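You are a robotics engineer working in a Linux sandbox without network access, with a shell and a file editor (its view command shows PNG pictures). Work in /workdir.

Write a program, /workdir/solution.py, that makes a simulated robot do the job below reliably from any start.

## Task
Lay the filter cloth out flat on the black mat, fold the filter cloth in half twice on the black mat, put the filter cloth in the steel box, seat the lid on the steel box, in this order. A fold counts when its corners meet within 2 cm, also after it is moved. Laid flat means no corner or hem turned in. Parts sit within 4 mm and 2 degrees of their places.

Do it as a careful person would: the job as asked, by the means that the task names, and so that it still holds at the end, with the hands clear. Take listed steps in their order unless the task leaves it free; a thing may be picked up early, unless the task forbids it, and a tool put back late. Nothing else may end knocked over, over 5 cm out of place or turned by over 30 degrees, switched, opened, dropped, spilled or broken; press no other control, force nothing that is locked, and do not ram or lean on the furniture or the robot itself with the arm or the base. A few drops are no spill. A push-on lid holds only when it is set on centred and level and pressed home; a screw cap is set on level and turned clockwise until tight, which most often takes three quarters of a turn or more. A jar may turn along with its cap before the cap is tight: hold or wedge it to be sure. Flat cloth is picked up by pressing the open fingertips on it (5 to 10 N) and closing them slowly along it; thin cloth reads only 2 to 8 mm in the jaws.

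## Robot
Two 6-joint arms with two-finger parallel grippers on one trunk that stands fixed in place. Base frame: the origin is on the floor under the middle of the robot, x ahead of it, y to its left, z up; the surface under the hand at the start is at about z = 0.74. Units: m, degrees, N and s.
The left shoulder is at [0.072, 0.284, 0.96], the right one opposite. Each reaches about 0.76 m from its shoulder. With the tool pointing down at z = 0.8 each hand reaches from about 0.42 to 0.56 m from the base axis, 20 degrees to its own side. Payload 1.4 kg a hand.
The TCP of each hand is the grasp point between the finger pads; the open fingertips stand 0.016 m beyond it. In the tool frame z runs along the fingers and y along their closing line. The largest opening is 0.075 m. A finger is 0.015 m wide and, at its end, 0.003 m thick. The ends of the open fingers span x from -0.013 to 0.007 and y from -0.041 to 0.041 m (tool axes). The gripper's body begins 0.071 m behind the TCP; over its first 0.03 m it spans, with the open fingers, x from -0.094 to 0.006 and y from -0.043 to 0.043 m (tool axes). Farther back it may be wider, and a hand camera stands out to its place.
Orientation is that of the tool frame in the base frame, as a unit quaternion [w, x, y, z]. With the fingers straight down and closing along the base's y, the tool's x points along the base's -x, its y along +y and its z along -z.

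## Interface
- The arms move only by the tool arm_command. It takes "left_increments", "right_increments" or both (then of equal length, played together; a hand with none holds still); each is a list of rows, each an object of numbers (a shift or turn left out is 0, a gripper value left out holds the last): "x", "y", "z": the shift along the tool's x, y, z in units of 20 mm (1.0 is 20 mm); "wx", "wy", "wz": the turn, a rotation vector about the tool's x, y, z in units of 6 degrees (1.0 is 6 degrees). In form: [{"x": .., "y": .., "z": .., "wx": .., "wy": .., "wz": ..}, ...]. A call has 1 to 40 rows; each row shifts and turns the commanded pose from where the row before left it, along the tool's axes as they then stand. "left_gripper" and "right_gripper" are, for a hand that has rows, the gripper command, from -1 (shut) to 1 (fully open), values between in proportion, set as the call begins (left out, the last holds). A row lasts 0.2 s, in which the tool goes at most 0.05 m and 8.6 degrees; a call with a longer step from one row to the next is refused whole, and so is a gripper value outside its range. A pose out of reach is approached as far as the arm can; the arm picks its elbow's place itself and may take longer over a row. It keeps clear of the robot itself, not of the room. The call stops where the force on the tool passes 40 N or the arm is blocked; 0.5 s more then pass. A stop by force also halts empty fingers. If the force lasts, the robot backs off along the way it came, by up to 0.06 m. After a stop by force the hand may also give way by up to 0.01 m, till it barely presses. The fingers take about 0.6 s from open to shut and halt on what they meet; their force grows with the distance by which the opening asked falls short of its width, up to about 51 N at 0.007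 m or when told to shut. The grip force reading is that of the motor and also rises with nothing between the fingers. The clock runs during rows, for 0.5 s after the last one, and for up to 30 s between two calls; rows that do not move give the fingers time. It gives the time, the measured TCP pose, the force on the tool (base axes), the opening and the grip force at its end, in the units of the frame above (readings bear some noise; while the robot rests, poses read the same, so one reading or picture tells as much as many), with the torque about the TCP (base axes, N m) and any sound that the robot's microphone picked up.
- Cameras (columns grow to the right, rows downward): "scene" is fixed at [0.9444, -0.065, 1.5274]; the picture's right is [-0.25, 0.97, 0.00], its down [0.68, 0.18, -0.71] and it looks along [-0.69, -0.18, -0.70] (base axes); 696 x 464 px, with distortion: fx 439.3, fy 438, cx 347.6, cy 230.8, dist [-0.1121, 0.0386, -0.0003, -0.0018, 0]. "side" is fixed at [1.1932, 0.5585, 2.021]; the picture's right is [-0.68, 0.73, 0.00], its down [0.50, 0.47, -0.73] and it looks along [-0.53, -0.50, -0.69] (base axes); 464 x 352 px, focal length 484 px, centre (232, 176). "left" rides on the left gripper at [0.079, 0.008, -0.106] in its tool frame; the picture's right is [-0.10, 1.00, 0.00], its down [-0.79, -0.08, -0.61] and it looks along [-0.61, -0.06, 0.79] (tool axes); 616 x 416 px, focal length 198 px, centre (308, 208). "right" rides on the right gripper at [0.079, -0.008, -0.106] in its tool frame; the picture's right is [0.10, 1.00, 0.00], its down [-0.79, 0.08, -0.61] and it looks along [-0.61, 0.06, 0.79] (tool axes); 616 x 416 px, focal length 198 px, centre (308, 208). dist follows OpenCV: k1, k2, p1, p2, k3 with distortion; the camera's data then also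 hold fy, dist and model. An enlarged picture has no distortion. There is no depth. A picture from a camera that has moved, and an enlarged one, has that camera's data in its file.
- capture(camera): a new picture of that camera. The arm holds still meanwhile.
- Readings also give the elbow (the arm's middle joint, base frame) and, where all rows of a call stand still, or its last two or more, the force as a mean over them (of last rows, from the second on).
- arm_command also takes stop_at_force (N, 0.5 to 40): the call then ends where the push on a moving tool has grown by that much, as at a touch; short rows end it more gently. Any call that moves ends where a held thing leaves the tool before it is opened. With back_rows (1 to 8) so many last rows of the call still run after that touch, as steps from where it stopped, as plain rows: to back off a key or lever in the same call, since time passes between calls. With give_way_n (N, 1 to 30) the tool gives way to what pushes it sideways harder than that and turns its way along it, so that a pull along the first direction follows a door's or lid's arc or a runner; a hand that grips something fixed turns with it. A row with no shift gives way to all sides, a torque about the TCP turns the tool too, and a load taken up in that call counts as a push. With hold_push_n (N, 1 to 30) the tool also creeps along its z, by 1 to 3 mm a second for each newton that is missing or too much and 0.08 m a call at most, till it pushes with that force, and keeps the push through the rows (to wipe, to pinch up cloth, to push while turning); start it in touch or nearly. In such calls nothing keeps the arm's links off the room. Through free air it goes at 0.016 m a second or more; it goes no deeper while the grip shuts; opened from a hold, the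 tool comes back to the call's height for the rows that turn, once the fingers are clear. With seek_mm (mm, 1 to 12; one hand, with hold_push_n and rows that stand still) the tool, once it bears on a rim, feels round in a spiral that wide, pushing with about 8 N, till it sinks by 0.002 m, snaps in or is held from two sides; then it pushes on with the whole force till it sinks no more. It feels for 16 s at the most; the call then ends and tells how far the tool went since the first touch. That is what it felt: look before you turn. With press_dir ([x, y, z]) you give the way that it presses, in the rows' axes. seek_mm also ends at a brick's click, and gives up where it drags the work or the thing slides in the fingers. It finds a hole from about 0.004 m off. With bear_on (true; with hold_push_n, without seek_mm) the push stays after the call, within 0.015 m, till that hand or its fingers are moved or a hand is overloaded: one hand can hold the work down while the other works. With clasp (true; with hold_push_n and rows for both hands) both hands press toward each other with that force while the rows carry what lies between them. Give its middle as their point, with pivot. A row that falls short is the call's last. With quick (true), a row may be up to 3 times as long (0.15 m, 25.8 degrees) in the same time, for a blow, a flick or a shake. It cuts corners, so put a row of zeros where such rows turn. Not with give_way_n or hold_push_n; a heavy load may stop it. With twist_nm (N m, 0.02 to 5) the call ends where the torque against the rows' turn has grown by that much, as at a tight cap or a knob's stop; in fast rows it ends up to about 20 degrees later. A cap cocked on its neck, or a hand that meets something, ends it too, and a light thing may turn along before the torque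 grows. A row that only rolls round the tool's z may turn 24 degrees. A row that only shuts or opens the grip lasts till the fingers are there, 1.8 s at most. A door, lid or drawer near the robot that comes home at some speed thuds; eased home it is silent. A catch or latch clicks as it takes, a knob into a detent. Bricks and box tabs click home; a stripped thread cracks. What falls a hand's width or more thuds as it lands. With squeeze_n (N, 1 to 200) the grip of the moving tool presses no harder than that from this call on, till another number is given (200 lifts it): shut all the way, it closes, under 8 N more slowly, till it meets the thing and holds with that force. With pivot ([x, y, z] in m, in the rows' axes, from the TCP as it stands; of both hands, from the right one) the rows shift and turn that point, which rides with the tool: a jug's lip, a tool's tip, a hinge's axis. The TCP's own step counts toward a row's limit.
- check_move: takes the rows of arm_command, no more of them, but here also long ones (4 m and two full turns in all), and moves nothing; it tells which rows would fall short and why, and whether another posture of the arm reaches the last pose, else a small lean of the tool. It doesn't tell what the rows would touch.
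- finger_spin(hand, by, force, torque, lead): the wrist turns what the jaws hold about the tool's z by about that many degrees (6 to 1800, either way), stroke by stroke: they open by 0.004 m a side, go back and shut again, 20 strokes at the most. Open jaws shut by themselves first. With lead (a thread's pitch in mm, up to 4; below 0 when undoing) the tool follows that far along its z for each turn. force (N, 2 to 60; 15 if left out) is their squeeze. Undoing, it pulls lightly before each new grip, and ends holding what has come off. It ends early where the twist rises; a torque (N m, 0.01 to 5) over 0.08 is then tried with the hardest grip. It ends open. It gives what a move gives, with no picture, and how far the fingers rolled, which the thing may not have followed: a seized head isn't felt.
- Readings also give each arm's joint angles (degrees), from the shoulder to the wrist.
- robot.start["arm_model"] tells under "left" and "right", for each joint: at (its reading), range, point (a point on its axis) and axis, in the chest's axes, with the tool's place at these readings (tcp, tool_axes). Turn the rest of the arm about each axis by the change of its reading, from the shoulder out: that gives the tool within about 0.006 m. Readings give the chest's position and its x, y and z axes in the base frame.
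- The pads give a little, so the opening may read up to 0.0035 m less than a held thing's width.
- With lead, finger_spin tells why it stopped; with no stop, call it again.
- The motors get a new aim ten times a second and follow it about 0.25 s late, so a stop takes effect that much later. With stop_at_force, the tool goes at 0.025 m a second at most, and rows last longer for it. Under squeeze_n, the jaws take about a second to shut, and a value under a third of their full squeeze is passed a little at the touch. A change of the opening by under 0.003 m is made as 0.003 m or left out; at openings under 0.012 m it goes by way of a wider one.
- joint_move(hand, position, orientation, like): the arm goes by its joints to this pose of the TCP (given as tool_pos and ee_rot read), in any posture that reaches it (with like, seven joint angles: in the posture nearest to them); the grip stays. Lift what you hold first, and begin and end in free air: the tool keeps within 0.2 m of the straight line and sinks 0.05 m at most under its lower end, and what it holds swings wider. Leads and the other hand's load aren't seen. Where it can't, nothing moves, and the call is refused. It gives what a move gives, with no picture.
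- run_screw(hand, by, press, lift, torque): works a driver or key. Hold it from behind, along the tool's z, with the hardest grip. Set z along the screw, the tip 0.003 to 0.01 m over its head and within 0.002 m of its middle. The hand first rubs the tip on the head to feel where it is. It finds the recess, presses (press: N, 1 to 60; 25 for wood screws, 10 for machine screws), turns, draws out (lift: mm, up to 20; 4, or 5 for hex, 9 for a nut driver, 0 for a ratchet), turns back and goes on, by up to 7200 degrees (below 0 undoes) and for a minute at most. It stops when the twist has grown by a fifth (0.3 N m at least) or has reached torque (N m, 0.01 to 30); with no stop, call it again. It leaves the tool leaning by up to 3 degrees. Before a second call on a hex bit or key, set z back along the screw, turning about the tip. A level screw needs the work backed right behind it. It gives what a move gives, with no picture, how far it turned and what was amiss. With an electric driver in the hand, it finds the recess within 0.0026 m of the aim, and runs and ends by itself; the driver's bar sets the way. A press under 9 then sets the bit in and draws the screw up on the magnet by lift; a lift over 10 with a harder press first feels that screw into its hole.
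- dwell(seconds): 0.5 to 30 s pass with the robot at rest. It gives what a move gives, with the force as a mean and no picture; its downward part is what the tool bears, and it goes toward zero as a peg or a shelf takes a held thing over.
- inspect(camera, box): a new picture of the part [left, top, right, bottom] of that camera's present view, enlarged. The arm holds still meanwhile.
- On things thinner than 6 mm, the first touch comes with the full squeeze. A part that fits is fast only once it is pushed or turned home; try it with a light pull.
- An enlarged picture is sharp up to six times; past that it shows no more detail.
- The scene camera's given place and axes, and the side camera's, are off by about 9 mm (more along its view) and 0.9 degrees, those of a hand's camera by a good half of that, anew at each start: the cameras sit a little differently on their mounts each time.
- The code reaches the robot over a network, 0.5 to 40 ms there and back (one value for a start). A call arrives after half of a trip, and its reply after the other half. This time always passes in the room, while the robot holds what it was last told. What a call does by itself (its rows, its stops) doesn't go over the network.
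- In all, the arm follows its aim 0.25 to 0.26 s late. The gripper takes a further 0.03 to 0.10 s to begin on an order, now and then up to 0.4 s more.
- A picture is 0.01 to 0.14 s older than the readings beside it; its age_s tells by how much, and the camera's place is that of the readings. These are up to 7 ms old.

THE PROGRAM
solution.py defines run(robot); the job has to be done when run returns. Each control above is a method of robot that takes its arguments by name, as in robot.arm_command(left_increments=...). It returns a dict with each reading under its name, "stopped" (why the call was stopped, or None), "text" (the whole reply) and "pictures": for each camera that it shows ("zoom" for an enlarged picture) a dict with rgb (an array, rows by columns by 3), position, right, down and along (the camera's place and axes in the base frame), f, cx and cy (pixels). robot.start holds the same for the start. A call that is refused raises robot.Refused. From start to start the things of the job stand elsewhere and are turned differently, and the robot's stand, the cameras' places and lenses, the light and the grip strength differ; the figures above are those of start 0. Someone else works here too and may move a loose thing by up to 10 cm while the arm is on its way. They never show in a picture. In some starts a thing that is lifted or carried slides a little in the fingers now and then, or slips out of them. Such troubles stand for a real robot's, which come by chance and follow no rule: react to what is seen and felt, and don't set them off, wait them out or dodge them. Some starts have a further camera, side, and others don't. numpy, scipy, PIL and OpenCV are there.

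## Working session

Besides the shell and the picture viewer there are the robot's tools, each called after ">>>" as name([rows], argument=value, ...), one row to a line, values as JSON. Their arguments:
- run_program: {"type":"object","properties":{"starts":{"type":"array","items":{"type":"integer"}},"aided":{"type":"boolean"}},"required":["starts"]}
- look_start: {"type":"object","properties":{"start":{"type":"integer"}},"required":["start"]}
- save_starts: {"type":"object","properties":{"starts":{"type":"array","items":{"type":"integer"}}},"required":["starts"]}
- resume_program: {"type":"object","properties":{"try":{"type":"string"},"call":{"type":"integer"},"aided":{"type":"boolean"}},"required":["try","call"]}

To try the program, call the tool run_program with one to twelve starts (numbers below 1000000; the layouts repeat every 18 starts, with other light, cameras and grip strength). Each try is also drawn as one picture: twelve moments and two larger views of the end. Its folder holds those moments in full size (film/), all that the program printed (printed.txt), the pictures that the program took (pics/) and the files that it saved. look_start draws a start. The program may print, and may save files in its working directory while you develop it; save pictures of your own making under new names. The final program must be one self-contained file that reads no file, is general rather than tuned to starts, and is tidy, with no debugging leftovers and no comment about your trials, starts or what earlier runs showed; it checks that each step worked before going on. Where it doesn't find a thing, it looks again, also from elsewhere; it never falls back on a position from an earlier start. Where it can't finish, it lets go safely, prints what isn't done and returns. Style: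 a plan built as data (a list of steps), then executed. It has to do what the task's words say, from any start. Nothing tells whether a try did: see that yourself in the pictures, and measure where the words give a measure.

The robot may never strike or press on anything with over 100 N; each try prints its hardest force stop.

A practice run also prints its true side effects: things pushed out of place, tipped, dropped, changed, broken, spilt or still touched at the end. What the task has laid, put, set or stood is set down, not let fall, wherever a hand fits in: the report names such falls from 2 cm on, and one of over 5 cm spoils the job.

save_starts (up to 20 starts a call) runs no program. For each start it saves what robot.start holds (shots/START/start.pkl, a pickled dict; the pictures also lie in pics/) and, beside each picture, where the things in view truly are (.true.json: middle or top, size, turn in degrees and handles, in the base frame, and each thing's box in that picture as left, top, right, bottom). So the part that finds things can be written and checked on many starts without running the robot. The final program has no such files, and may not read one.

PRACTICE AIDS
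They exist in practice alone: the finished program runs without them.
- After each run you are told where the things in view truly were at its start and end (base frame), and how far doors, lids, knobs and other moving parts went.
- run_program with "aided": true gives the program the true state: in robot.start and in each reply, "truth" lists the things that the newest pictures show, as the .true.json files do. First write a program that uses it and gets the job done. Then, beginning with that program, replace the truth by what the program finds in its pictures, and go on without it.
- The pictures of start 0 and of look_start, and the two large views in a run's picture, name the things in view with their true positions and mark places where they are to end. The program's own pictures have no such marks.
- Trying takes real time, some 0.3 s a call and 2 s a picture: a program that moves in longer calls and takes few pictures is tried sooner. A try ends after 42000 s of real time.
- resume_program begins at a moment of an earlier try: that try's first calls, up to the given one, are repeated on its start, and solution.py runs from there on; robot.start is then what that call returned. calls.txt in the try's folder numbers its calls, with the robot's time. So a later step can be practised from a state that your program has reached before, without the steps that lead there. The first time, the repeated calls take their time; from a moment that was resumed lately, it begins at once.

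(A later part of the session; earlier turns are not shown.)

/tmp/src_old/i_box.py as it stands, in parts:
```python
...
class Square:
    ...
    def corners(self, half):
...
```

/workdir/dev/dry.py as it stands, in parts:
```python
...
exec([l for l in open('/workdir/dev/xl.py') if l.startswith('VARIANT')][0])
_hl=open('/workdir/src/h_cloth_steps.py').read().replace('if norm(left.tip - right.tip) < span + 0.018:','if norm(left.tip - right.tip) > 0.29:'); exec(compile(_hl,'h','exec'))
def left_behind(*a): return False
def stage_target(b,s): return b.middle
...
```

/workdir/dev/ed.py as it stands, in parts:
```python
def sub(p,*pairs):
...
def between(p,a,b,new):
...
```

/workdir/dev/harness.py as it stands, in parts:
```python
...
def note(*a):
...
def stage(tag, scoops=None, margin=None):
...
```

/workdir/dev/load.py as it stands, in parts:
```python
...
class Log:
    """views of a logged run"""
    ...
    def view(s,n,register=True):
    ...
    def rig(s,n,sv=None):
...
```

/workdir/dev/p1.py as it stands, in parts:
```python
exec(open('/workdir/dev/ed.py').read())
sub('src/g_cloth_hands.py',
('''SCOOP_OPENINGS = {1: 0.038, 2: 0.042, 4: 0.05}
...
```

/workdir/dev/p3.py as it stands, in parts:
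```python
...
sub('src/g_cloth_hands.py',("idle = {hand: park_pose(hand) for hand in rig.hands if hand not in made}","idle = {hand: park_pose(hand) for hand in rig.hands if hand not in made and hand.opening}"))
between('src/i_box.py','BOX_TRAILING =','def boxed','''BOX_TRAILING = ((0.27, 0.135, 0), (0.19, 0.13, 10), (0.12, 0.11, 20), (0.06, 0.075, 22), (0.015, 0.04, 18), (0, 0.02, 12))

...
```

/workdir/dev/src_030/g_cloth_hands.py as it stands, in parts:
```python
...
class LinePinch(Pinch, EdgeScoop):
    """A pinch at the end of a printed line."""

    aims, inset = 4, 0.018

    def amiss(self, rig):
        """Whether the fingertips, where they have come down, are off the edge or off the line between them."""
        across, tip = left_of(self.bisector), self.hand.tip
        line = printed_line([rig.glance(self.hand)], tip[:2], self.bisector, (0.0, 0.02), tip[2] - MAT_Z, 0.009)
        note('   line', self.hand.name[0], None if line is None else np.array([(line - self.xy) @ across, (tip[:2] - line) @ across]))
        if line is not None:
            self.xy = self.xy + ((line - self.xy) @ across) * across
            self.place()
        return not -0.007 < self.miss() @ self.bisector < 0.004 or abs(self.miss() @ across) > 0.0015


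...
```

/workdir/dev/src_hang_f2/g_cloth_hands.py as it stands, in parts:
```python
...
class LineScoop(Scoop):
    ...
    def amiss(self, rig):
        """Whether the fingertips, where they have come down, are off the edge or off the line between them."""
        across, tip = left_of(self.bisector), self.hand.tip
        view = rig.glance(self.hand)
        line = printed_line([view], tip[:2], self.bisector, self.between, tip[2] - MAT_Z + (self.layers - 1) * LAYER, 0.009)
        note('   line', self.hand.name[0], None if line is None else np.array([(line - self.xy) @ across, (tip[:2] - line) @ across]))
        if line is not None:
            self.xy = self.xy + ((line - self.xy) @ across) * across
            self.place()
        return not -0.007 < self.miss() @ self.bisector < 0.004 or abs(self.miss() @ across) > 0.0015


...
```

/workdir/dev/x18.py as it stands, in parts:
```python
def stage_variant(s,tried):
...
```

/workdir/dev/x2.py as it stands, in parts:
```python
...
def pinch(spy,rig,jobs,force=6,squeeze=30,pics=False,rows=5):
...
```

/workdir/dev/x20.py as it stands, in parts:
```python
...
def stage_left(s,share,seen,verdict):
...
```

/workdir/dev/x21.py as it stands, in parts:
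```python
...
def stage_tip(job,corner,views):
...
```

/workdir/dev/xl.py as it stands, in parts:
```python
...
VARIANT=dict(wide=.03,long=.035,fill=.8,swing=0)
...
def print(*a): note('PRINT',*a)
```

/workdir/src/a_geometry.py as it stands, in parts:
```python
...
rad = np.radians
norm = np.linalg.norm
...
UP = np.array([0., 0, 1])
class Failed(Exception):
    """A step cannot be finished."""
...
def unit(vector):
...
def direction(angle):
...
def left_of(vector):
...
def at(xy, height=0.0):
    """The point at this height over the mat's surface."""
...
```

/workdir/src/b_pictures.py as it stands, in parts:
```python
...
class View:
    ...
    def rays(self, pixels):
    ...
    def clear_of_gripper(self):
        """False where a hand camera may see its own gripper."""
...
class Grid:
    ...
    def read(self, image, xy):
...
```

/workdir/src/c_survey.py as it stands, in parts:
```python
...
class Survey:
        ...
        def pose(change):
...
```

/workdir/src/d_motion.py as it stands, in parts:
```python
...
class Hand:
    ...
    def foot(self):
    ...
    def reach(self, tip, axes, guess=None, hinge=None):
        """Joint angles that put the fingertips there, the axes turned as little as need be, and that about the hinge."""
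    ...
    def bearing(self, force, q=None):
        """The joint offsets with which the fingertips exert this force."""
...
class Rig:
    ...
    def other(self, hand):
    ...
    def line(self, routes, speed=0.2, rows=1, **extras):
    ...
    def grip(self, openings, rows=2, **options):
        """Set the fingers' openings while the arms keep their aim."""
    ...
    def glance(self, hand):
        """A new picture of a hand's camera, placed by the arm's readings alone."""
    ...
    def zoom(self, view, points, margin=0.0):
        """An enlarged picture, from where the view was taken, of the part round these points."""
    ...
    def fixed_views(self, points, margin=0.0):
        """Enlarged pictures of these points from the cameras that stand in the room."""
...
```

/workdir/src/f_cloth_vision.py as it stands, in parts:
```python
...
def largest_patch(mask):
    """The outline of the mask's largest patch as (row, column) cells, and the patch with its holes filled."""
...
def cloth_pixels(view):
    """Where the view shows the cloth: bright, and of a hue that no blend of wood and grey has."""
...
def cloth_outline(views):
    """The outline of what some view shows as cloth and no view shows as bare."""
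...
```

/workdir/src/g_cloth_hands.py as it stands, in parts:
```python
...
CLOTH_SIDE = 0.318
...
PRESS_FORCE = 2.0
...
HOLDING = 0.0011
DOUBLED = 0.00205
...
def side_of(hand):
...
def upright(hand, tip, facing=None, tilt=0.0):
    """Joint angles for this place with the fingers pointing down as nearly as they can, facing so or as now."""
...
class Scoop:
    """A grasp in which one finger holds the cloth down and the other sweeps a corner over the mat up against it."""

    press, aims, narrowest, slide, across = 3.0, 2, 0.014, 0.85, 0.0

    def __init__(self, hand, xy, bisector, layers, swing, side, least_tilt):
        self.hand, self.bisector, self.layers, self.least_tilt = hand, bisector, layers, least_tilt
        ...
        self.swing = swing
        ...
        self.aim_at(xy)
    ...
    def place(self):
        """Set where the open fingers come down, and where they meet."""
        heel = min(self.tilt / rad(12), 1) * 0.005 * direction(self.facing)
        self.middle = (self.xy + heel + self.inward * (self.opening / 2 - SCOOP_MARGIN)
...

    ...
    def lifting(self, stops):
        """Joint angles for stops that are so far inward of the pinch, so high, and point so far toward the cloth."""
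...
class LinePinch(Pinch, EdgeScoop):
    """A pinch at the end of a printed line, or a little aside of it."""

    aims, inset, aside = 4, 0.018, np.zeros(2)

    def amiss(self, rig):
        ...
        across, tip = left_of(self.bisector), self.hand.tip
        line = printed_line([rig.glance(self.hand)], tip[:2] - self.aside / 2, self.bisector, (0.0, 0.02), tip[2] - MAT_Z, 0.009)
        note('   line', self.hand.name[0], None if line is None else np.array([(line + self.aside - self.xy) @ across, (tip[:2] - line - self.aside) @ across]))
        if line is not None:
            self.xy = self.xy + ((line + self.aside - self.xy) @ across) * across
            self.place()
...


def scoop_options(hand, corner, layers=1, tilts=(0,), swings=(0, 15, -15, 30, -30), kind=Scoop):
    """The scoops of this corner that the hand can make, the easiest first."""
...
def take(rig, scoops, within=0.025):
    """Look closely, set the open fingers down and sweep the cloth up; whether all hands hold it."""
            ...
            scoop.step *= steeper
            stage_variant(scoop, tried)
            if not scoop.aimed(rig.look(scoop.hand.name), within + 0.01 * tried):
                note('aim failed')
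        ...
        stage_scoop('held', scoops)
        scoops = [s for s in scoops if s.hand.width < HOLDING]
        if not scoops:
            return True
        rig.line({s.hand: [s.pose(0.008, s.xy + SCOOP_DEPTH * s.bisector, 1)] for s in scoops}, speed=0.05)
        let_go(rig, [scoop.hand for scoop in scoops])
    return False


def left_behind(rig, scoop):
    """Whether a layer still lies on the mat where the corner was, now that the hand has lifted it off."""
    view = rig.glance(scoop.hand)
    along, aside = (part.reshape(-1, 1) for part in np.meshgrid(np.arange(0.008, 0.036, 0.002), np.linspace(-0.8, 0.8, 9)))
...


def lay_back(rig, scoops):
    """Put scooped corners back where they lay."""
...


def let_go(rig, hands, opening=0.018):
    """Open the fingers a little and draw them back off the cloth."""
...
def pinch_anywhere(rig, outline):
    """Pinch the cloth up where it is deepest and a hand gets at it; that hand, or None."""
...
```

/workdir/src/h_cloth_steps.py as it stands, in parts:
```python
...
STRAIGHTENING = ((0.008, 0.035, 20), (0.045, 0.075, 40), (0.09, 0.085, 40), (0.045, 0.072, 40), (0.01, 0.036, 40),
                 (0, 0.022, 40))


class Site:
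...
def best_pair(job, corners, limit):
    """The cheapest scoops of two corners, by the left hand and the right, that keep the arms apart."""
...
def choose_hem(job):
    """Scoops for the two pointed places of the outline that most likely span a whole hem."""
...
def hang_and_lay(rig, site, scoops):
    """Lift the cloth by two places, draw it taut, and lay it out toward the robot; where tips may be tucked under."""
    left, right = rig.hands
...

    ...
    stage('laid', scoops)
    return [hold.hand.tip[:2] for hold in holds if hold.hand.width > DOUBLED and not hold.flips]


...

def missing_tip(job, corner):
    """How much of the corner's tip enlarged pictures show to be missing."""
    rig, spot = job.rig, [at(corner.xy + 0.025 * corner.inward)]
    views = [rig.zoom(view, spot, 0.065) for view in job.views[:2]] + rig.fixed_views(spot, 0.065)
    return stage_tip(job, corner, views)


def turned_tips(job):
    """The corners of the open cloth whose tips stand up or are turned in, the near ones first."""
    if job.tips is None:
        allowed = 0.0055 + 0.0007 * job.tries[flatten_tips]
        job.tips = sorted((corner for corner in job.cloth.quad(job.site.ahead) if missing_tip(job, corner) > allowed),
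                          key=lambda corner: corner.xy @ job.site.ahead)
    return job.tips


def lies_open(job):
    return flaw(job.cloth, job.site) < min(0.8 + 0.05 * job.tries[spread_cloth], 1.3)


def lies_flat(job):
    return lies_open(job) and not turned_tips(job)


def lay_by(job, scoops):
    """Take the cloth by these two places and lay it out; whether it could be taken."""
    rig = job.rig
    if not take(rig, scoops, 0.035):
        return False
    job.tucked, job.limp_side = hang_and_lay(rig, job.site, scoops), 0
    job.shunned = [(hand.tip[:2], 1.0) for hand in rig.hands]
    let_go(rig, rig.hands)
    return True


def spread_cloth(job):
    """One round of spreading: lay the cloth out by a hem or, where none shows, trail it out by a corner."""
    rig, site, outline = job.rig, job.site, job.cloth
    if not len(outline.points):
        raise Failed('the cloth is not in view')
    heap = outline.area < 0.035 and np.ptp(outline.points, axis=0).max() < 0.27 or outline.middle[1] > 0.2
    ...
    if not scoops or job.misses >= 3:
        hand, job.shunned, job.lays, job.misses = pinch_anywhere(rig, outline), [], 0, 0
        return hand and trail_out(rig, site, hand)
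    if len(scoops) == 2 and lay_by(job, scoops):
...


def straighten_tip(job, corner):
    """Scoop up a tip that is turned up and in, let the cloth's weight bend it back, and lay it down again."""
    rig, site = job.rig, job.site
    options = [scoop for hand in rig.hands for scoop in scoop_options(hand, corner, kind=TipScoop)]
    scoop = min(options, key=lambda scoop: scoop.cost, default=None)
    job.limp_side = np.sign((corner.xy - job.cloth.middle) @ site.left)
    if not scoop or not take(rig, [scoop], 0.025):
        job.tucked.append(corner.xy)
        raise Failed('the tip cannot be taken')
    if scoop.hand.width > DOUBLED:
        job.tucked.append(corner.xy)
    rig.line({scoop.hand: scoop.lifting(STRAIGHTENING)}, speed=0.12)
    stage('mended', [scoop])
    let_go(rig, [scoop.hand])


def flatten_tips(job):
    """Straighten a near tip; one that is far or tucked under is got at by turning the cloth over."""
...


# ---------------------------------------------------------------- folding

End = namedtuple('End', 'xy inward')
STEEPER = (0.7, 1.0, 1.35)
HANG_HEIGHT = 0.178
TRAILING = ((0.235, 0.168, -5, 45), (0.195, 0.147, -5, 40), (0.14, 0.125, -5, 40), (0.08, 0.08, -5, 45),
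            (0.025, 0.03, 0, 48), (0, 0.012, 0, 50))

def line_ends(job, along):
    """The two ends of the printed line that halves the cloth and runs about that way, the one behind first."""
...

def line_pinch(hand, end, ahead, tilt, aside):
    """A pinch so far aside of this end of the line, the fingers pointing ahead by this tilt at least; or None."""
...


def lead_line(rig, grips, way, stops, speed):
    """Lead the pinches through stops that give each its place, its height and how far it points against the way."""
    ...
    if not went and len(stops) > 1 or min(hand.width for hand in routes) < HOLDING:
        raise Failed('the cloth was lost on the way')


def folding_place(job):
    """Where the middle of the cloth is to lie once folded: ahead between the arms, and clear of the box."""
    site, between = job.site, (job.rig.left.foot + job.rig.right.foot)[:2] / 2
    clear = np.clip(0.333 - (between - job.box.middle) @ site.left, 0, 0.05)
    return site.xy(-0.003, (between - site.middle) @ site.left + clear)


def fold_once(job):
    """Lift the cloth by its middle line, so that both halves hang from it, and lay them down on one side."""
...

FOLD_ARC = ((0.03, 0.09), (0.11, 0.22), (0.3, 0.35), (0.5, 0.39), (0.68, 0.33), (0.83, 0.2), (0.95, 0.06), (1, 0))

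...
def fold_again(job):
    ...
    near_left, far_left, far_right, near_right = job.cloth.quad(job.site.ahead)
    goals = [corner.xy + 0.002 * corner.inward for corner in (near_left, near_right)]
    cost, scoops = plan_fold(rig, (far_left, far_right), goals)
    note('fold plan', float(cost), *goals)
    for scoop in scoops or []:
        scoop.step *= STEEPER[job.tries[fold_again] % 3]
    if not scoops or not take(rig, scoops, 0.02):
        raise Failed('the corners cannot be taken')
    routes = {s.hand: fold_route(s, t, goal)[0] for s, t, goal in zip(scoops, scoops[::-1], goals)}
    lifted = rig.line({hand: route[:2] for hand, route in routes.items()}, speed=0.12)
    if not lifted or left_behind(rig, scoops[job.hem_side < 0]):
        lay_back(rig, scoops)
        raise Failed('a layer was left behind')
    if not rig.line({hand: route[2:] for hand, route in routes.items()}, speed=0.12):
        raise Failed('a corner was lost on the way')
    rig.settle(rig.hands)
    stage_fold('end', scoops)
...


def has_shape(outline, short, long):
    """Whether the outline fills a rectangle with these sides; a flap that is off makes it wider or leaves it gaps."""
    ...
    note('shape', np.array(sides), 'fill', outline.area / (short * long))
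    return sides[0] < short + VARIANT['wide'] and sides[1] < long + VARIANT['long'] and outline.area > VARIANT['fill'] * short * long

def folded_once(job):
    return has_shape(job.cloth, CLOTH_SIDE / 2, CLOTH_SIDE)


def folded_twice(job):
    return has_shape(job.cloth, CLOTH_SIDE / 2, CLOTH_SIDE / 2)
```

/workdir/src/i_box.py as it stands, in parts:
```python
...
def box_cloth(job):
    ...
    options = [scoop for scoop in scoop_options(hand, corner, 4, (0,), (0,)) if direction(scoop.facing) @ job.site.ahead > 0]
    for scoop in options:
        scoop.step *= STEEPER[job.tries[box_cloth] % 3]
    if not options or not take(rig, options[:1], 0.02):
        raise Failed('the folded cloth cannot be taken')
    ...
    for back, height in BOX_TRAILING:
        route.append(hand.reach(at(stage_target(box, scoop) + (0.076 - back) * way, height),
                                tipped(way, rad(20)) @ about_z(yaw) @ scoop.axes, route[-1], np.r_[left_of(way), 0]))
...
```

View /workdir/dev/t.png

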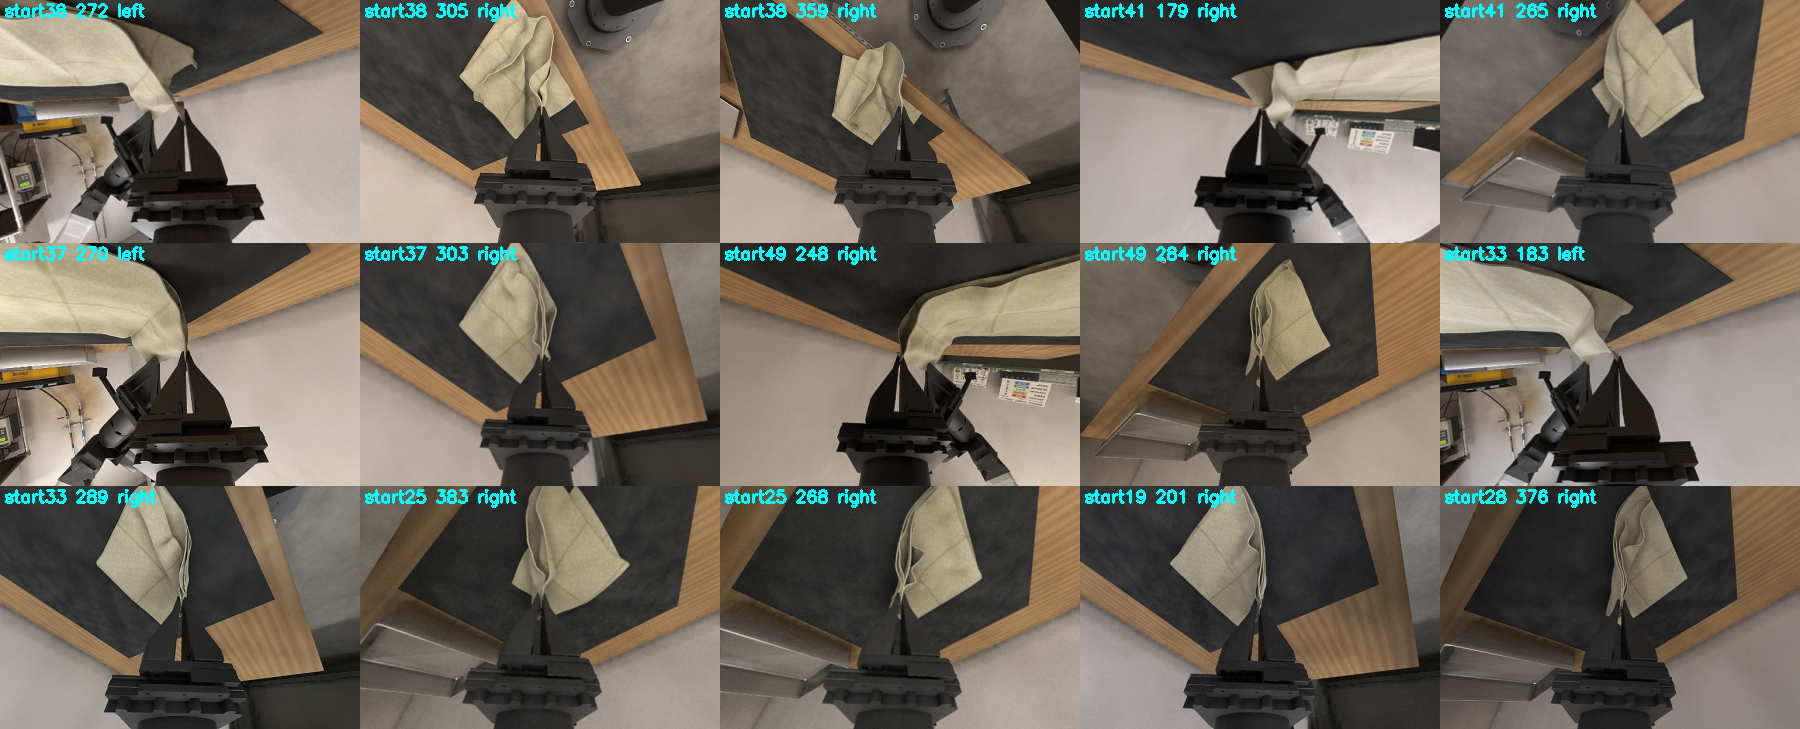

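```bash
cd /workdir; for f in runs/03[34]*/notes.txt; do awk -v r=${f:6:10} '/####/{on=($0~/again/)} on&&/swept/{s=$0; sub(/.*swept/,"",s); w=w s ";"} on&&/held Scoop/{h=$0; sub(/.*\| /,"",h); sub(/ z.*/,"",h); hh=hh" "h} on&&/LEFT pic/{m=$0; sub(/.*missed/,"",m); sub(/tool/,"",m); print r, hh, m; w=""; hh=""} /limp/{hem=$0; sub(/.*hem/,"",hem); print r, "hem" hem}' $f; done | grep -B1 -E "True|False" | grep -v "^--" | cut -c1-120
```

```text
33_start19  w25 w22  False  [[1, -1, -2], [7, -2, -2]] z [70, 65]
33_start25  w24 w26  False  [[2, 0, -11], [10, 0, -25]] z [79, 79]
33_start27  w33 w26  False  [[10, 2, -16], [14, -5, -28]] z [65, 67]
33_start28  w22 w25  False  [[4, -1, 1], [4, 0, -4]] z [75, 77]
33_start30  w26 w22  False  [[-2, 1, -7], [12, 1, -10]] z [81, 71]
33_start31  w30 w19  False  [[7, 0, -7], [14, 1, -7]] z [71, 65]
33_start32  w0 w23 w23  False  [[5, -2, -7], [0, -2, -17]] z [71, 81]
33_start33  w18 w23  True  [[-3, -2, -13], [45, 23, 63]] z [84, 1]
33_start33  w18 w25  True  [[0, -1, -23], [46, 41, 40]] z [84, 12]
33_start33  w24 w27  False  [[4, -2, -17], [-5, -2, -25]] z [75, 87]
33_start35  w23 w25  False  [[7, 2, -3], [-5, 1, -7]] z [65, 77]
34_start37 hem 1 plans 1
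34_start37  w24 w24  False  [[0, -1, -11], [-2, -2, -27]] z [76, 87]
34_start38 hem 1 plans 1
34_start38  w18 w25  True  [[-1, -2, -22], [44, 18, 39]] z [86, 17]
34_start41 hem -1 plans 2
34_start41  w23 w23  True  [[13, 9, -14], [32, -42, 64]] z [60, 1]
34_start45 hem -1 plans 1
34_start45  w24 w21  True  [[15, 3, -9], [49, -35, 54]] z [64, 5]
34_start45  w24 w24  True  [[5, 2, -1], [35, -48, 62]] z [61, 5]
34_start48 hem -1 plans 2
34_start48  w23 w27  False  [[-2, 2, -13], [10, 3, -22]] z [81, 76]
34_start49 hem -1 plans 2
34_start49  w26 w24  False  [[6, 0, 2], [11, 0, -6]] z [66, 67]
34_start53 hem 1 plans 2
34_start53  w25 w25  False  [[3, -1, -5], [-11, -1, -9]] z [71, 84]
```

```bash
cd /workdir; cat > dev/an76.py <<'E'
exec(open('/workdir/dev/load.py').read())
import re,os
for f in sorted(glob.glob('/workdir/runs/03[345]*/notes.txt')):
    run=f.split('/')[3]
    if not os.path.exists(f'/workdir/runs/{run}/log.pkl') or 'LEFT pic' not in open(f).read(): continue
    G=Log(run); inw=None
    for l in open(f):
        if ' press ' in l: P={h:rad(float(a)) for h,a in re.findall(r'press ([lr]) \[.*?\] in (\S+)',l)}; inw={**(inw or {}),**P}
        m=re.search(r'LEFT pic(\d+) share (\S+).*missed (\w+).* z (\[.*\])',l)
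        if not m: continue
        n=int(m[1]); v=G.view(n,False); rig=G.rig(n); h=rig.left if v.camera=='left' else rig.right
        tip,A=h.pose(); inward=np.r_[direction(inw[v.camera[0]]),0]; outer=-A[:,1]*np.sign(A[:,1]@inward)
        px=np.argwhere(cloth_pixels(v)&v.clear_of_gripper())[:,::-1]
        px=np.argwhere(cloth_pixels(v))[:,::-1]
        off=(v.rays(px)-unit(tip-v.place))@outer
        print(run[1:],n,len(eval(m[4])),m[2],m[3],'off',np.round(np.sort(off)[[-1,-10,-40]],2) if len(off)>40 else None)
E
python3 dev/an76.py | sort -k3,3 -k5,5
```

```text
33_start19 169 2 0.00 False off [0.05 0.05 0.04]
33_start25 235 2 0.00 False off [0.02 0.01 0.  ]
33_start27 335 2 0.00 False off [0.04 0.03 0.01]
33_start28 340 2 0.00 False off [-0.02 -0.02 -0.04]
33_start30 276 2 0.00 False off [0.02 0.02 0.01]
33_start31 295 2 0.00 False off [ 0.   -0.01 -0.02]
33_start32 377 2 0.00 False off [0.05 0.04 0.04]
33_start33 256 2 0.00 False off [0.02 0.02 0.01]
33_start35 257 2 0.00 False off [0.04 0.04 0.02]
34_start37 270 2 0.00 False off [0.03 0.02 0.02]
34_start48 267 2 0.00 False off [-0.05 -0.05 -0.06]
34_start49 248 2 0.00 False off [0.05 0.04 0.03]
34_start53 252 2 0.00 False off [0.03 0.03 0.01]
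33_start33 183 2 0.08 True off [0.15 0.14 0.12]
33_start33 221 2 0.92 True off [0.27 0.27 0.25]
34_start38 272 2 0.01 True off [0.12 0.12 0.11]
34_start41 179 2 0.01 True off [0.2  0.19 0.18]
33_start19 201 4 0.00 False off [0.83 0.83 0.83]
33_start25 268 4 0.00 False off [0.08 0.07 0.07]
33_start28 376 4 0.00 False off [0.12 0.11 0.1 ]
33_start31 327 4 0.00 False off [0.82 0.82 0.81]
33_start33 289 4 0.00 False off [0.04 0.04 0.04]
33_start35 289 4 0.00 False off [0.07 0.06 0.06]
34_start37 303 4 0.00 False off [0.09 0.08 0.08]
34_start48 300 4 0.00 False off [0.11 0.11 0.1 ]
34_start49 284 4 0.00 False off [0.11 0.11 0.1 ]
34_start53 285 4 0.00 False off [0.1  0.1  0.09]
33_start25 302 4 0.43 True off [0.34 0.33 0.32]
33_start25 329 4 0.56 True off [0.37 0.37 0.36]
33_start25 356 4 0.19 True off [0.34 0.34 0.33]
33_start25 383 4 0.06 True off [0.24 0.24 0.23]
33_start27 370 4 1.00 True off [0.32 0.32 0.31]
33_start30 309 4 0.70 True off [0.24 0.23 0.22]
33_start30 336 4 0.12 True off [0.29 0.28 0.27]
33_start30 378 4 0.69 True off [0.12 0.11 0.1 ]
34_start38 305 4 0.60 True off [0.27 0.26 0.24]
34_start38 332 4 0.06 True off [0.16 0.15 0.14]
34_start38 359 4 0.00 True off [0.17 0.16 0.15]
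34_start41 211 4 0.38 True off [0.36 0.35 0.34]
34_start41 238 4 0.34 True off [0.34 0.33 0.32]
34_start41 265 4 0.00 True off [0.26 0.26 0.24]
```

```bash
cd /workdir; for f in runs/03[34]*/notes.txt; do awk -v r=${f:7:9} '/####/{st=$0; sub(/.*#### /,"",st); k=(st~/again/)?"F2":(st~/^fold/)?"F1":(st~/^put/)?"BX":""; first=1} /== area/{D=$0; sub(/.* D /,"",D)} k&&first&&/ shape /{s=$0; sub(/.*shape/,"",s); print k, r, s, D; first=0}' $f; done | sort | grep -v "^BX" | cut -c1-100
```

```text
F1 3_start19  [151, 328] fill 0.912 [17, 20, 301, 314, 314, 328]
F1 3_start19  [162, 329] fill 0.995 [4, 8, 326, 326, 327, 327]
F1 3_start25  [159, 331] fill 0.983 [9, 16, 314, 321, 323, 330]
F1 3_start27  [160, 328] fill 0.985 [15, 23, 300, 312, 316, 328]
F1 3_start28  [160, 326] fill 0.956 [5, 15, 316, 319, 321, 324]
F1 3_start30  [162, 332] fill 0.999 [10, 11, 317, 324, 326, 333]
F1 3_start30  [322, 328] fill 1.970 [293, 320, 322, 326, 439, 452]
F1 3_start31  [161, 329] fill 1.010 [9, 12, 313, 316, 318, 321]
F1 3_start32  [162, 329] fill 0.979 [11, 15, 312, 317, 321, 327]
F1 3_start33  [160, 328] fill 0.999 [14, 24, 313, 313, 324, 324]
F1 3_start35  [162, 332] fill 0.994 [4, 15, 317, 320, 323, 326]
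F1 4_start37  [150, 326] fill 0.893 [7, 15, 320, 321, 321, 322]
F1 4_start38  [162, 325] fill 0.983 [4, 16, 317, 319, 325, 327]
F1 4_start40  [156, 327] fill 0.990 [5, 11, 322, 324, 326, 328]
F1 4_start40  [220, 323] fill 1.048 [43, 220, 313, 319, 327, 332]
F1 4_start41  [155, 329] fill 0.945 [4, 15, 317, 320, 327, 330]
F1 4_start45  [156, 329] fill 0.940 [10, 11, 317, 322, 323, 328]
F1 4_start48  [161, 333] fill 1.031 [22, 22, 304, 312, 324, 332]
F1 4_start49  [161, 330] fill 1.004 [7, 11, 315, 321, 323, 329]
F1 4_start50  [318, 331] fill 1.966 [281, 311, 320, 321, 429, 443]
F1 4_start51  [162, 333] fill 1.008 [8, 20, 314, 318, 325, 329]
F1 4_start51  [312, 329] fill 1.918 [282, 305, 324, 326, 431, 444]
F1 4_start53  [164, 329] fill 0.996 [3, 10, 322, 322, 326, 326]
F2 3_start19  [157, 161] fill 0.936 [8, 13, 14, 16, 16, 18]
F2 3_start25  [159, 162] fill 0.973 [6, 13, 15, 17, 18, 19]
F2 3_start27  [160, 163] fill 1.001 [12, 14, 20, 20, 22, 23]
F2 3_start28  [158, 162] fill 0.974 [9, 15, 16, 20, 24, 29]
F2 3_start30  [155, 164] fill 0.918 [9, 9, 11, 11, 20, 21]
F2 3_start31  [161, 161] fill 0.963 [4, 12, 12, 13, 14, 15]
F2 3_start32  [160, 164] fill 0.967 [8, 11, 13, 17, 22, 22]
F2 3_start33  [157, 162] fill 0.948 [8, 9, 12, 19, 20, 22]
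F2 3_start33  [160, 320] fill 1.858 [11, 22, 304, 305, 311, 313]
F2 3_start33  [161, 316] fill 1.812 [19, 22, 305, 307, 312, 313]
F2 3_start35  [155, 160] fill 0.930 [8, 9, 9, 13, 14, 15]
F2 4_start37  [152, 163] fill 0.922 [6, 13, 16, 17, 19, 19]
F2 4_start38  [154, 160] fill 0.925 [4, 5, 7, 188, 189, 191]
F2 4_start41  [156, 163] fill 0.941 [5, 13, 15, 162, 164, 167]
F2 4_start45  [160, 319] fill 1.863 [16, 30, 290, 296, 316, 321]
F2 4_start45  [161, 318] fill 1.864 [16, 30, 290, 296, 316, 321]
F2 4_start45  [161, 318] fill 1.864 [16, 30, 290, 296, 316, 321]
F2 4_start45  [161, 318] fill 1.866 [16, 30, 290, 296, 316, 321]
F2 4_start45  [161, 319] fill 1.864 [16, 30, 290, 296, 316, 321]
F2 4_start45  [161, 319] fill 1.864 [16, 30, 290, 296, 316, 321]
F2 4_start45  [161, 319] fill 1.865 [16, 30, 290, 296, 316, 321]
F2 4_start45  [161, 319] fill 1.866 [16, 30, 290, 296, 316, 321]
F2 4_start45  [161, 319] fill 1.866 [16, 30, 290, 296, 316, 321]
F2 4_start45  [161, 319] fill 1.866 [16, 30, 290, 296, 316, 321]
F2 4_start45  [161, 319] fill 1.867 [16, 30, 290, 296, 316, 321]
F2 4_start45  [161, 321] fill 1.884 [16, 26, 300, 307, 317, 323]
F2 4_start48  [162, 164] fill 0.991 [8, 10, 16, 16, 21, 31]
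F2 4_start49  [159, 160] fill 0.963 [12, 14, 17, 18, 19, 19]
F2 4_start53  [160, 161] fill 0.977 [9, 9, 10, 11, 17, 18]
```

```bash
cd /workdir; cat dev/ed.py; cat > /tmp/e1.py <<'E'
import sys; sys.path.insert(0,'/workdir/dev')
from ed import *
g='src/g_cloth_hands.py'; h='src/h_cloth_steps.py'
sub(g,
("press, aims, narrowest, slide, across = 3.0, 2, 0.014, 0.85, 0.0","press, aims, narrowest, slide, across, thinnest = 3.0, 2, 0.014, 0.85, 0.0, HOLDING"),
("* 0.005 * direction(self.facing)","* 0.008 * direction(self.facing)"),
('''    """A pinch at the end of a printed line, or a little aside of it."""

    aims, inset, aside = 4, 0.018, np.zeros(2)
''','''    """A pinch at the end of a printed line."""

    aims, inset = 4, 0.018
'''),
("tip[:2] - self.aside / 2, self.bisector","tip[:2], self.bisector"),
("np.array([(line + self.aside - self.xy) @ across, (tip[:2] - line - self.aside) @ across])","np.array([(line - self.xy) @ across, (tip[:2] - line) @ across])"),
("((line + self.aside - self.xy) @ across)","((line - self.xy) @ across)"),
("if s.hand.width < HOLDING]","if s.hand.width < s.thinnest]"),
("            stage_variant(scoop, tried)\n",""),
)
between(g,'def left_behind','def lay_back','''def left_behind(rig, scoop, beyond):
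    """Whether a layer sticks out so far beyond the outer finger, now that the hand has lifted the corner."""
    view, (tip, axes) = rig.glance(scoop.hand), scoop.hand.pose()
    outer = -axes[:, 1] * np.sign(scoop.axes[:2, 1] @ scoop.inward)
    edge = largest_patch(cloth_pixels(view))[0][:, ::-1]
    stage_left(scoop, ((view.rays(edge) - unit(tip - view.place)) @ outer).max(initial=0))
    return ((view.rays(edge) - unit(tip - view.place)) @ outer > beyond).sum() > 5


''')
sub(h,
("""                 (0, 0.022, 40))
""","""                 (0, 0.022, 40))
SHOVELLING = ((0.03, 0.04, -30), (0.03, 0.004, -30), (-0.03, 0.004, -30), (-0.04, 0.03, -30))
"""),
("    return [hold.hand.tip[:2] for hold in holds if hold.hand.width > DOUBLED and not hold.flips]\n","    return holds\n"),
('''"""Lift the cloth by two places, draw it taut, and lay it out toward the robot; where tips may be tucked under."""''','''"""Lift the cloth by two places, draw it taut, and lay it out toward the robot; how the hands hold it."""'''),
)
between(h,'def missing_tip','def lies_open','''def missing_tip(job, corner):
    """How much of the corner's tip is missing, judged by how wide it ends in enlarged pictures."""
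    rig, spot, missing = job.rig, [at(corner.xy + 0.025 * corner.inward)], []
    for view in [rig.zoom(view, spot, 0.065) for view in job.views[:2]] + rig.fixed_views(spot, 0.065):
        points = cloth_outline([view]).points - corner.xy
        points = points[norm(points, axis=1) < 0.035]
        if len(points) > 30:
            depth, aside = points @ corner.inward, points @ left_of(corner.inward)
            missing.append(np.mean([np.ptp(aside[depth < depth.min() + cut]) / 2 - cut for cut in (0.002, 0.004, 0.006)]))
    stage_tip(job, corner, missing)
    return np.median(missing) if missing and corner.blunt < 0.016 else corner.blunt


def turned_tips(job):
    """The corners of the open cloth whose tips stand up or are turned in, the near ones first."""
    if job.tips is None:
        quad = job.cloth.quad(job.site.ahead)
        missing = [missing_tip(job, corner) for corner in quad]
        tips = [corner.xy + part * corner.inward for corner, part in zip(quad, missing)]
        job.limpness += np.clip(norm(tips[1] - tips[3]) - norm(tips[0] - tips[2]), -0.015, 0.015)
        note('  limpness', np.array([norm(tips[1] - tips[3]) - norm(tips[0] - tips[2]), job.limpness]))
        slack = 0.0003 * job.tries[flatten_tips]
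        job.tips = [quad[k] for k, allowed in ((0, 0.0052), (3, 0.0052), (1, 0.0062), (2, 0.0062)) if missing[k] > allowed + slack]
    return job.tips


''')
between(h,'def lay_by','def spread_cloth','''def lay_by(job, scoops):
    """Take the cloth by these two places and lay it out, noting which diagonal is limp; whether it could be taken."""
    rig, site = job.rig, job.site
    if not take(rig, scoops, 0.035):
        return False
    spot = scoops[0].xy - job.cloth.middle
    job.limpness *= -np.sign((spot @ site.ahead) * (spot @ site.left)) * (job.cloth.area > 0.9 * CLOTH_SIDE ** 2)
    doubled = [hold for hold in hang_and_lay(rig, site, scoops) if hold.hand.width > DOUBLED]
    job.limpness += sum(0.008 * side_of(hold.hand) for hold in doubled)
    job.tucked, job.shovelled = [hold.hand.tip[:2] for hold in doubled if not hold.flips], False
    job.shunned = [(hand.tip[:2], 1.0) for hand in rig.hands]
    let_go(rig, rig.hands)
    return True


''')
sub(h,
("""        hand, job.shunned, job.lays, job.misses = pinch_anywhere(rig, outline), [], 0, 0
""","""        hand, job.shunned, job.lays, job.misses = pinch_anywhere(rig, outline), [], 0, 0
"""),
("""    rig, site = job.rig, job.site
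    options = [scoop for hand in rig.hands for scoop in scoop_options(hand, corner, kind=TipScoop)]""","""    rig = job.rig
    options = [scoop for hand in rig.hands for scoop in scoop_options(hand, corner, kind=TipScoop)]"""),
("    job.limp_side = np.sign((corner.xy - job.cloth.middle) @ site.left)\n",""),
("""    if scoop.hand.width > DOUBLED:
        job.tucked.append(corner.xy)
    rig.line({scoop.hand: scoop.lifting(STRAIGHTENING)}, speed=0.12)
    stage('mended', [scoop])
    let_go(rig, [scoop.hand])
""","""    doubled = scoop.hand.width > DOUBLED
    rig.line({scoop.hand: scoop.lifting(STRAIGHTENING)}, speed=0.12)
    stage('mended', [scoop])
    let_go(rig, [scoop.hand])
    if doubled and job.shovelled:
        job.tucked.append(corner.xy)
    elif doubled:
        job.shovelled = True
        stage_snap('before shovel', scoop.hand)
        rig.line({scoop.hand: scoop.lifting(SHOVELLING)}, speed=0.07, openings={scoop.hand: 0.0})
"""),
)
between(h,'def flatten_tips','# ---------------------------------------------------------------- folding','''def turn_over(job):
    """Lay the open cloth out anew by its far corners."""
    scoops = best_pair(job, job.cloth.quad(job.site.ahead)[1:3], np.inf)[1] or choose_hem(job)
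    if not scoops or not lay_by(job, scoops):
        raise Failed('the cloth cannot be turned over')


def flatten_tips(job):
    """Straighten a near tip; one that is far or tucked under is got at by turning the cloth over."""
    for corner in turned_tips(job):
        near = (corner.xy - job.cloth.middle) @ job.site.ahead < 0
        if near and all(norm(corner.xy - xy) > 0.06 for xy in job.tucked):
            return straighten_tip(job, corner)
    return turn_over(job)


''')
between(h,'def line_pinch','def lead_line','''def line_pinch(hand, end, ahead, tilt):
    """A pinch of this end of the line, the fingers pointing ahead by this tilt at least; or None."""
    options = scoop_options(hand, end, 1, (tilt,), (0,), LinePinch)
    return next((pinch for pinch in options if direction(pinch.facing) @ ahead > 0), None)


''')
between(h,'def fold_once','FOLD_ARC =','''def line_grips(job):
    """For each side that the cloth can be laid down toward: its cost, that side, and the near and the far pinch."""
    rig, ahead, place = job.rig, job.site.ahead, folding_place(job)
    near_end, far_end = line_ends(job, ahead)
    plans = []
    for hand in rig.hands:
        grips = [line_pinch(rig.other(hand), near_end, ahead, 6), line_pinch(hand, far_end, ahead, 36)]
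        cost = norm(far_end.xy - hand.foot[:2]) + 2 * norm(place - hand.foot[:2]) - 10 * firm_side(job, side_of(hand))
        plans += [(cost, side_of(hand), grips)] if all(grips) else []
    return sorted(plans, key=lambda plan: plan[0])


def firm_side(job, side):
    """Whether the near corner on this side lies on the firm diagonal, whose tips do not tuck under when scooped."""
    return side * stage_limpness(job) <= 0


def lies_ready(job):
    """Whether the cloth lies flat, and so that the first fold can bring a firm corner lowest."""
    if not lies_flat(job):
        return False
    with suppress(Failed):
        return job.tries[turn_over] >= 2 or any(firm_side(job, side) for _, side, _ in line_grips(job))
    return True


def draw_top_layer(rig, grip, way):
    """Draw the top layer toward the fold with the fingertips, for it comes to lie too far out where they stood upright."""
    hand, drag = grip.hand, stage_drag()
    start = hand.pose(hand.goal)[0][:2] - 0.035 * way + 0.012 * grip.bisector
    axes = hand.pose()[1]
    stops = [hand.reach(at(start + along * way, height), axes, hand.q)
             for along, height in ((0.03, 0.04), (0, 0.03), (0, 0.0), (drag, 0.0), (drag, 0.035))]
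    rig.grip({hand: 0.018 for hand in rig.hands}, rows=2)
    rig.line({hand: stops[:2]}, speed=0.12)
    stage_snap('before drag', hand)
    rig.line({hand: stops[2:3]}, speed=0.05, loads={hand: hand.bearing(-PRESS_FORCE * UP)})
    note('   pressed', hand.tip - at(start))
    rig.line({hand: stops[3:4]}, speed=0.02, loads={hand: hand.bearing(-PRESS_FORCE * UP)})
    note('   dragged', hand.tip - at(start), way)
    rig.line({hand: stops[4:]}, speed=0.08)


def fold_once(job):
    """Lift the cloth by its middle line, so that both halves hang from it, and lay them down on one side."""
    rig, ahead, plans = job.rig, job.site.ahead, line_grips(job)
    if not plans:
        raise Failed('the line is out of reach')
    _, side, (near, far) = plans[0]
    grips, way, job.hem_side, job.setbacks = [near, far], side * job.site.left, -side, 0
    note('  limp', np.array([job.limpness, stage_limpness(job)]), 'hem', job.hem_side, 'plans', len(plans))
    if not take(rig, [far], 0.015):
        raise Failed('the line cannot be taken')
    lead_line(rig, [far], way, [[(far.pinch, 0.02, 40)]], 0.1)
    if not take(rig, [near], 0.015):
        raise Failed('the line cannot be taken')
    start = np.array([near.pinch, far.pinch])
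    end = folding_place(job) + CLOTH_SIDE / 4 * way
    halves = np.outer([-0.5, 0.5], ahead)
    top = end - TRAILING[0][0] * way + norm(start[1] - start[0]) * halves
    lead_line(rig, grips, way, [zip(start + share * (top - start), rise * HANG_HEIGHT * SAGGING, (-12, 42))
                                for share, rise in ((0.05, 0.4), (0.25, 0.8), (0.5, 1), (0.9, 1))], 0.16)
    lead_line(rig, grips, way, [zip(top + 0.02 * halves, TRAILING[0][1] * SAGGING, TRAILING[0][2:])], 0.05)
    span = (far.hand.tip - near.hand.tip)[:2] @ ahead + 0.004
    note('  span', np.array([norm(start[1] - start[0]), span]))
    stage('hanging', grips, 0.17)
    lead_line(rig, grips, way, [zip(end - back * way + span * halves, height * SAGGING, trailing)
                                for back, height, *trailing in TRAILING[1:]], 0.12)
    stage('laid', grips, 0.17)
    let_go(rig, [far.hand])
    draw_top_layer(rig, near, way)


''')
sub(h,
("HANG_HEIGHT = 0.178\n","HANG_HEIGHT = 0.178\nSAGGING = np.array([1, 1.06])\n"),
("goals = [corner.xy + 0.002 * corner.inward for","goals = [corner.xy + 0.002 * corner.inward - 0.003 * job.site.ahead for"),
("""    for scoop in scoops or []:
        scoop.step *= STEEPER[job.tries[fold_again] % 3]
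    if not scoops or not take(rig, scoops, 0.02):
""","""    if not scoops:
        raise Failed('the corners are out of reach')
    loose = scoops[job.hem_side < 0]
    loose.thinnest = DOUBLED
    if not take(rig, scoops, 0.02):
"""),
("""left_behind(rig, scoops[job.hem_side < 0]):
        lay_back(rig, scoops)
        raise Failed('a layer was left behind')""","""left_behind(rig, loose, 0.085):
        lay_back(rig, scoops)
        raise Spoilt('a layer was left behind')"""),
("""speed=0.12):
        raise Failed('a corner was lost on the way')
    rig.settle""","""speed=0.12):
        raise Spoilt('a corner was lost on the way')
    rig.settle"""),
("STEEPER = (0.7, 1.0, 1.35)\n",""),
("sides[0] < short + VARIANT['wide'] and sides[1] < long + VARIANT['long'] and outline.area > VARIANT['fill'] * short * long","sides[0] < short + 0.012 and sides[1] < 1.04 * long + 0.009 and outline.area > 0.84 * short * long"),
("    return has_shape(job.cloth, CLOTH_SIDE / 2, CLOTH_SIDE)\n","    return job.setbacks < 3 and has_shape(job.cloth, CLOTH_SIDE / 2, CLOTH_SIDE)\n"),
("    return has_shape(job.cloth, CLOTH_SIDE / 2, CLOTH_SIDE / 2)\n","    return job.setbacks < 3 and has_shape(job.cloth, CLOTH_SIDE / 2, CLOTH_SIDE / 2)\n"),
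)
sub('src/i_box.py',
("""    for scoop in options:
        scoop.step *= STEEPER[job.tries[box_cloth] % 3]
""",""),
("""left_behind(rig, scoop):
        lay_back(rig, [scoop])
        raise Failed(""","""left_behind(rig, scoop, 0.14):
        lay_back(rig, [scoop])
        raise Spoilt("""),
("stage_target(box, scoop)","box.middle"),
("raise Failed('the cloth was lost on the way')","raise Spoilt('the cloth was lost on the way')"),
)
E
python3 /tmp/e1.py; grep -n "class Failed" -A4 src/*.py; grep -n VARIANT src/*.py dev/x[lcs].py
```

```text
def sub(p,*pairs):
    p='/workdir/'+p; s=open(p).read()
    for a,b in pairs:
        assert s.count(a)==1,(p,a,s.count(a)); s=s.replace(a,b)
    open(p,'w').write(s)
def between(p,a,b,new):
    p='/workdir/'+p; s=open(p).read(); i=s.index(a); j=s.index(b,i+1) if b else len(s)
    open(p,'w').write(s[:i]+new+s[j:])
src/a_geometry.py:29:class Failed(Exception):
src/a_geometry.py-30-    """A step cannot be finished."""
src/a_geometry.py-31-
src/a_geometry.py-32-
src/a_geometry.py-33-# ---------------------------------------------------------------- geometry
dev/xl.py:8:VARIANT=dict(wide=.03,long=.035,fill=.8,swing=0)
```

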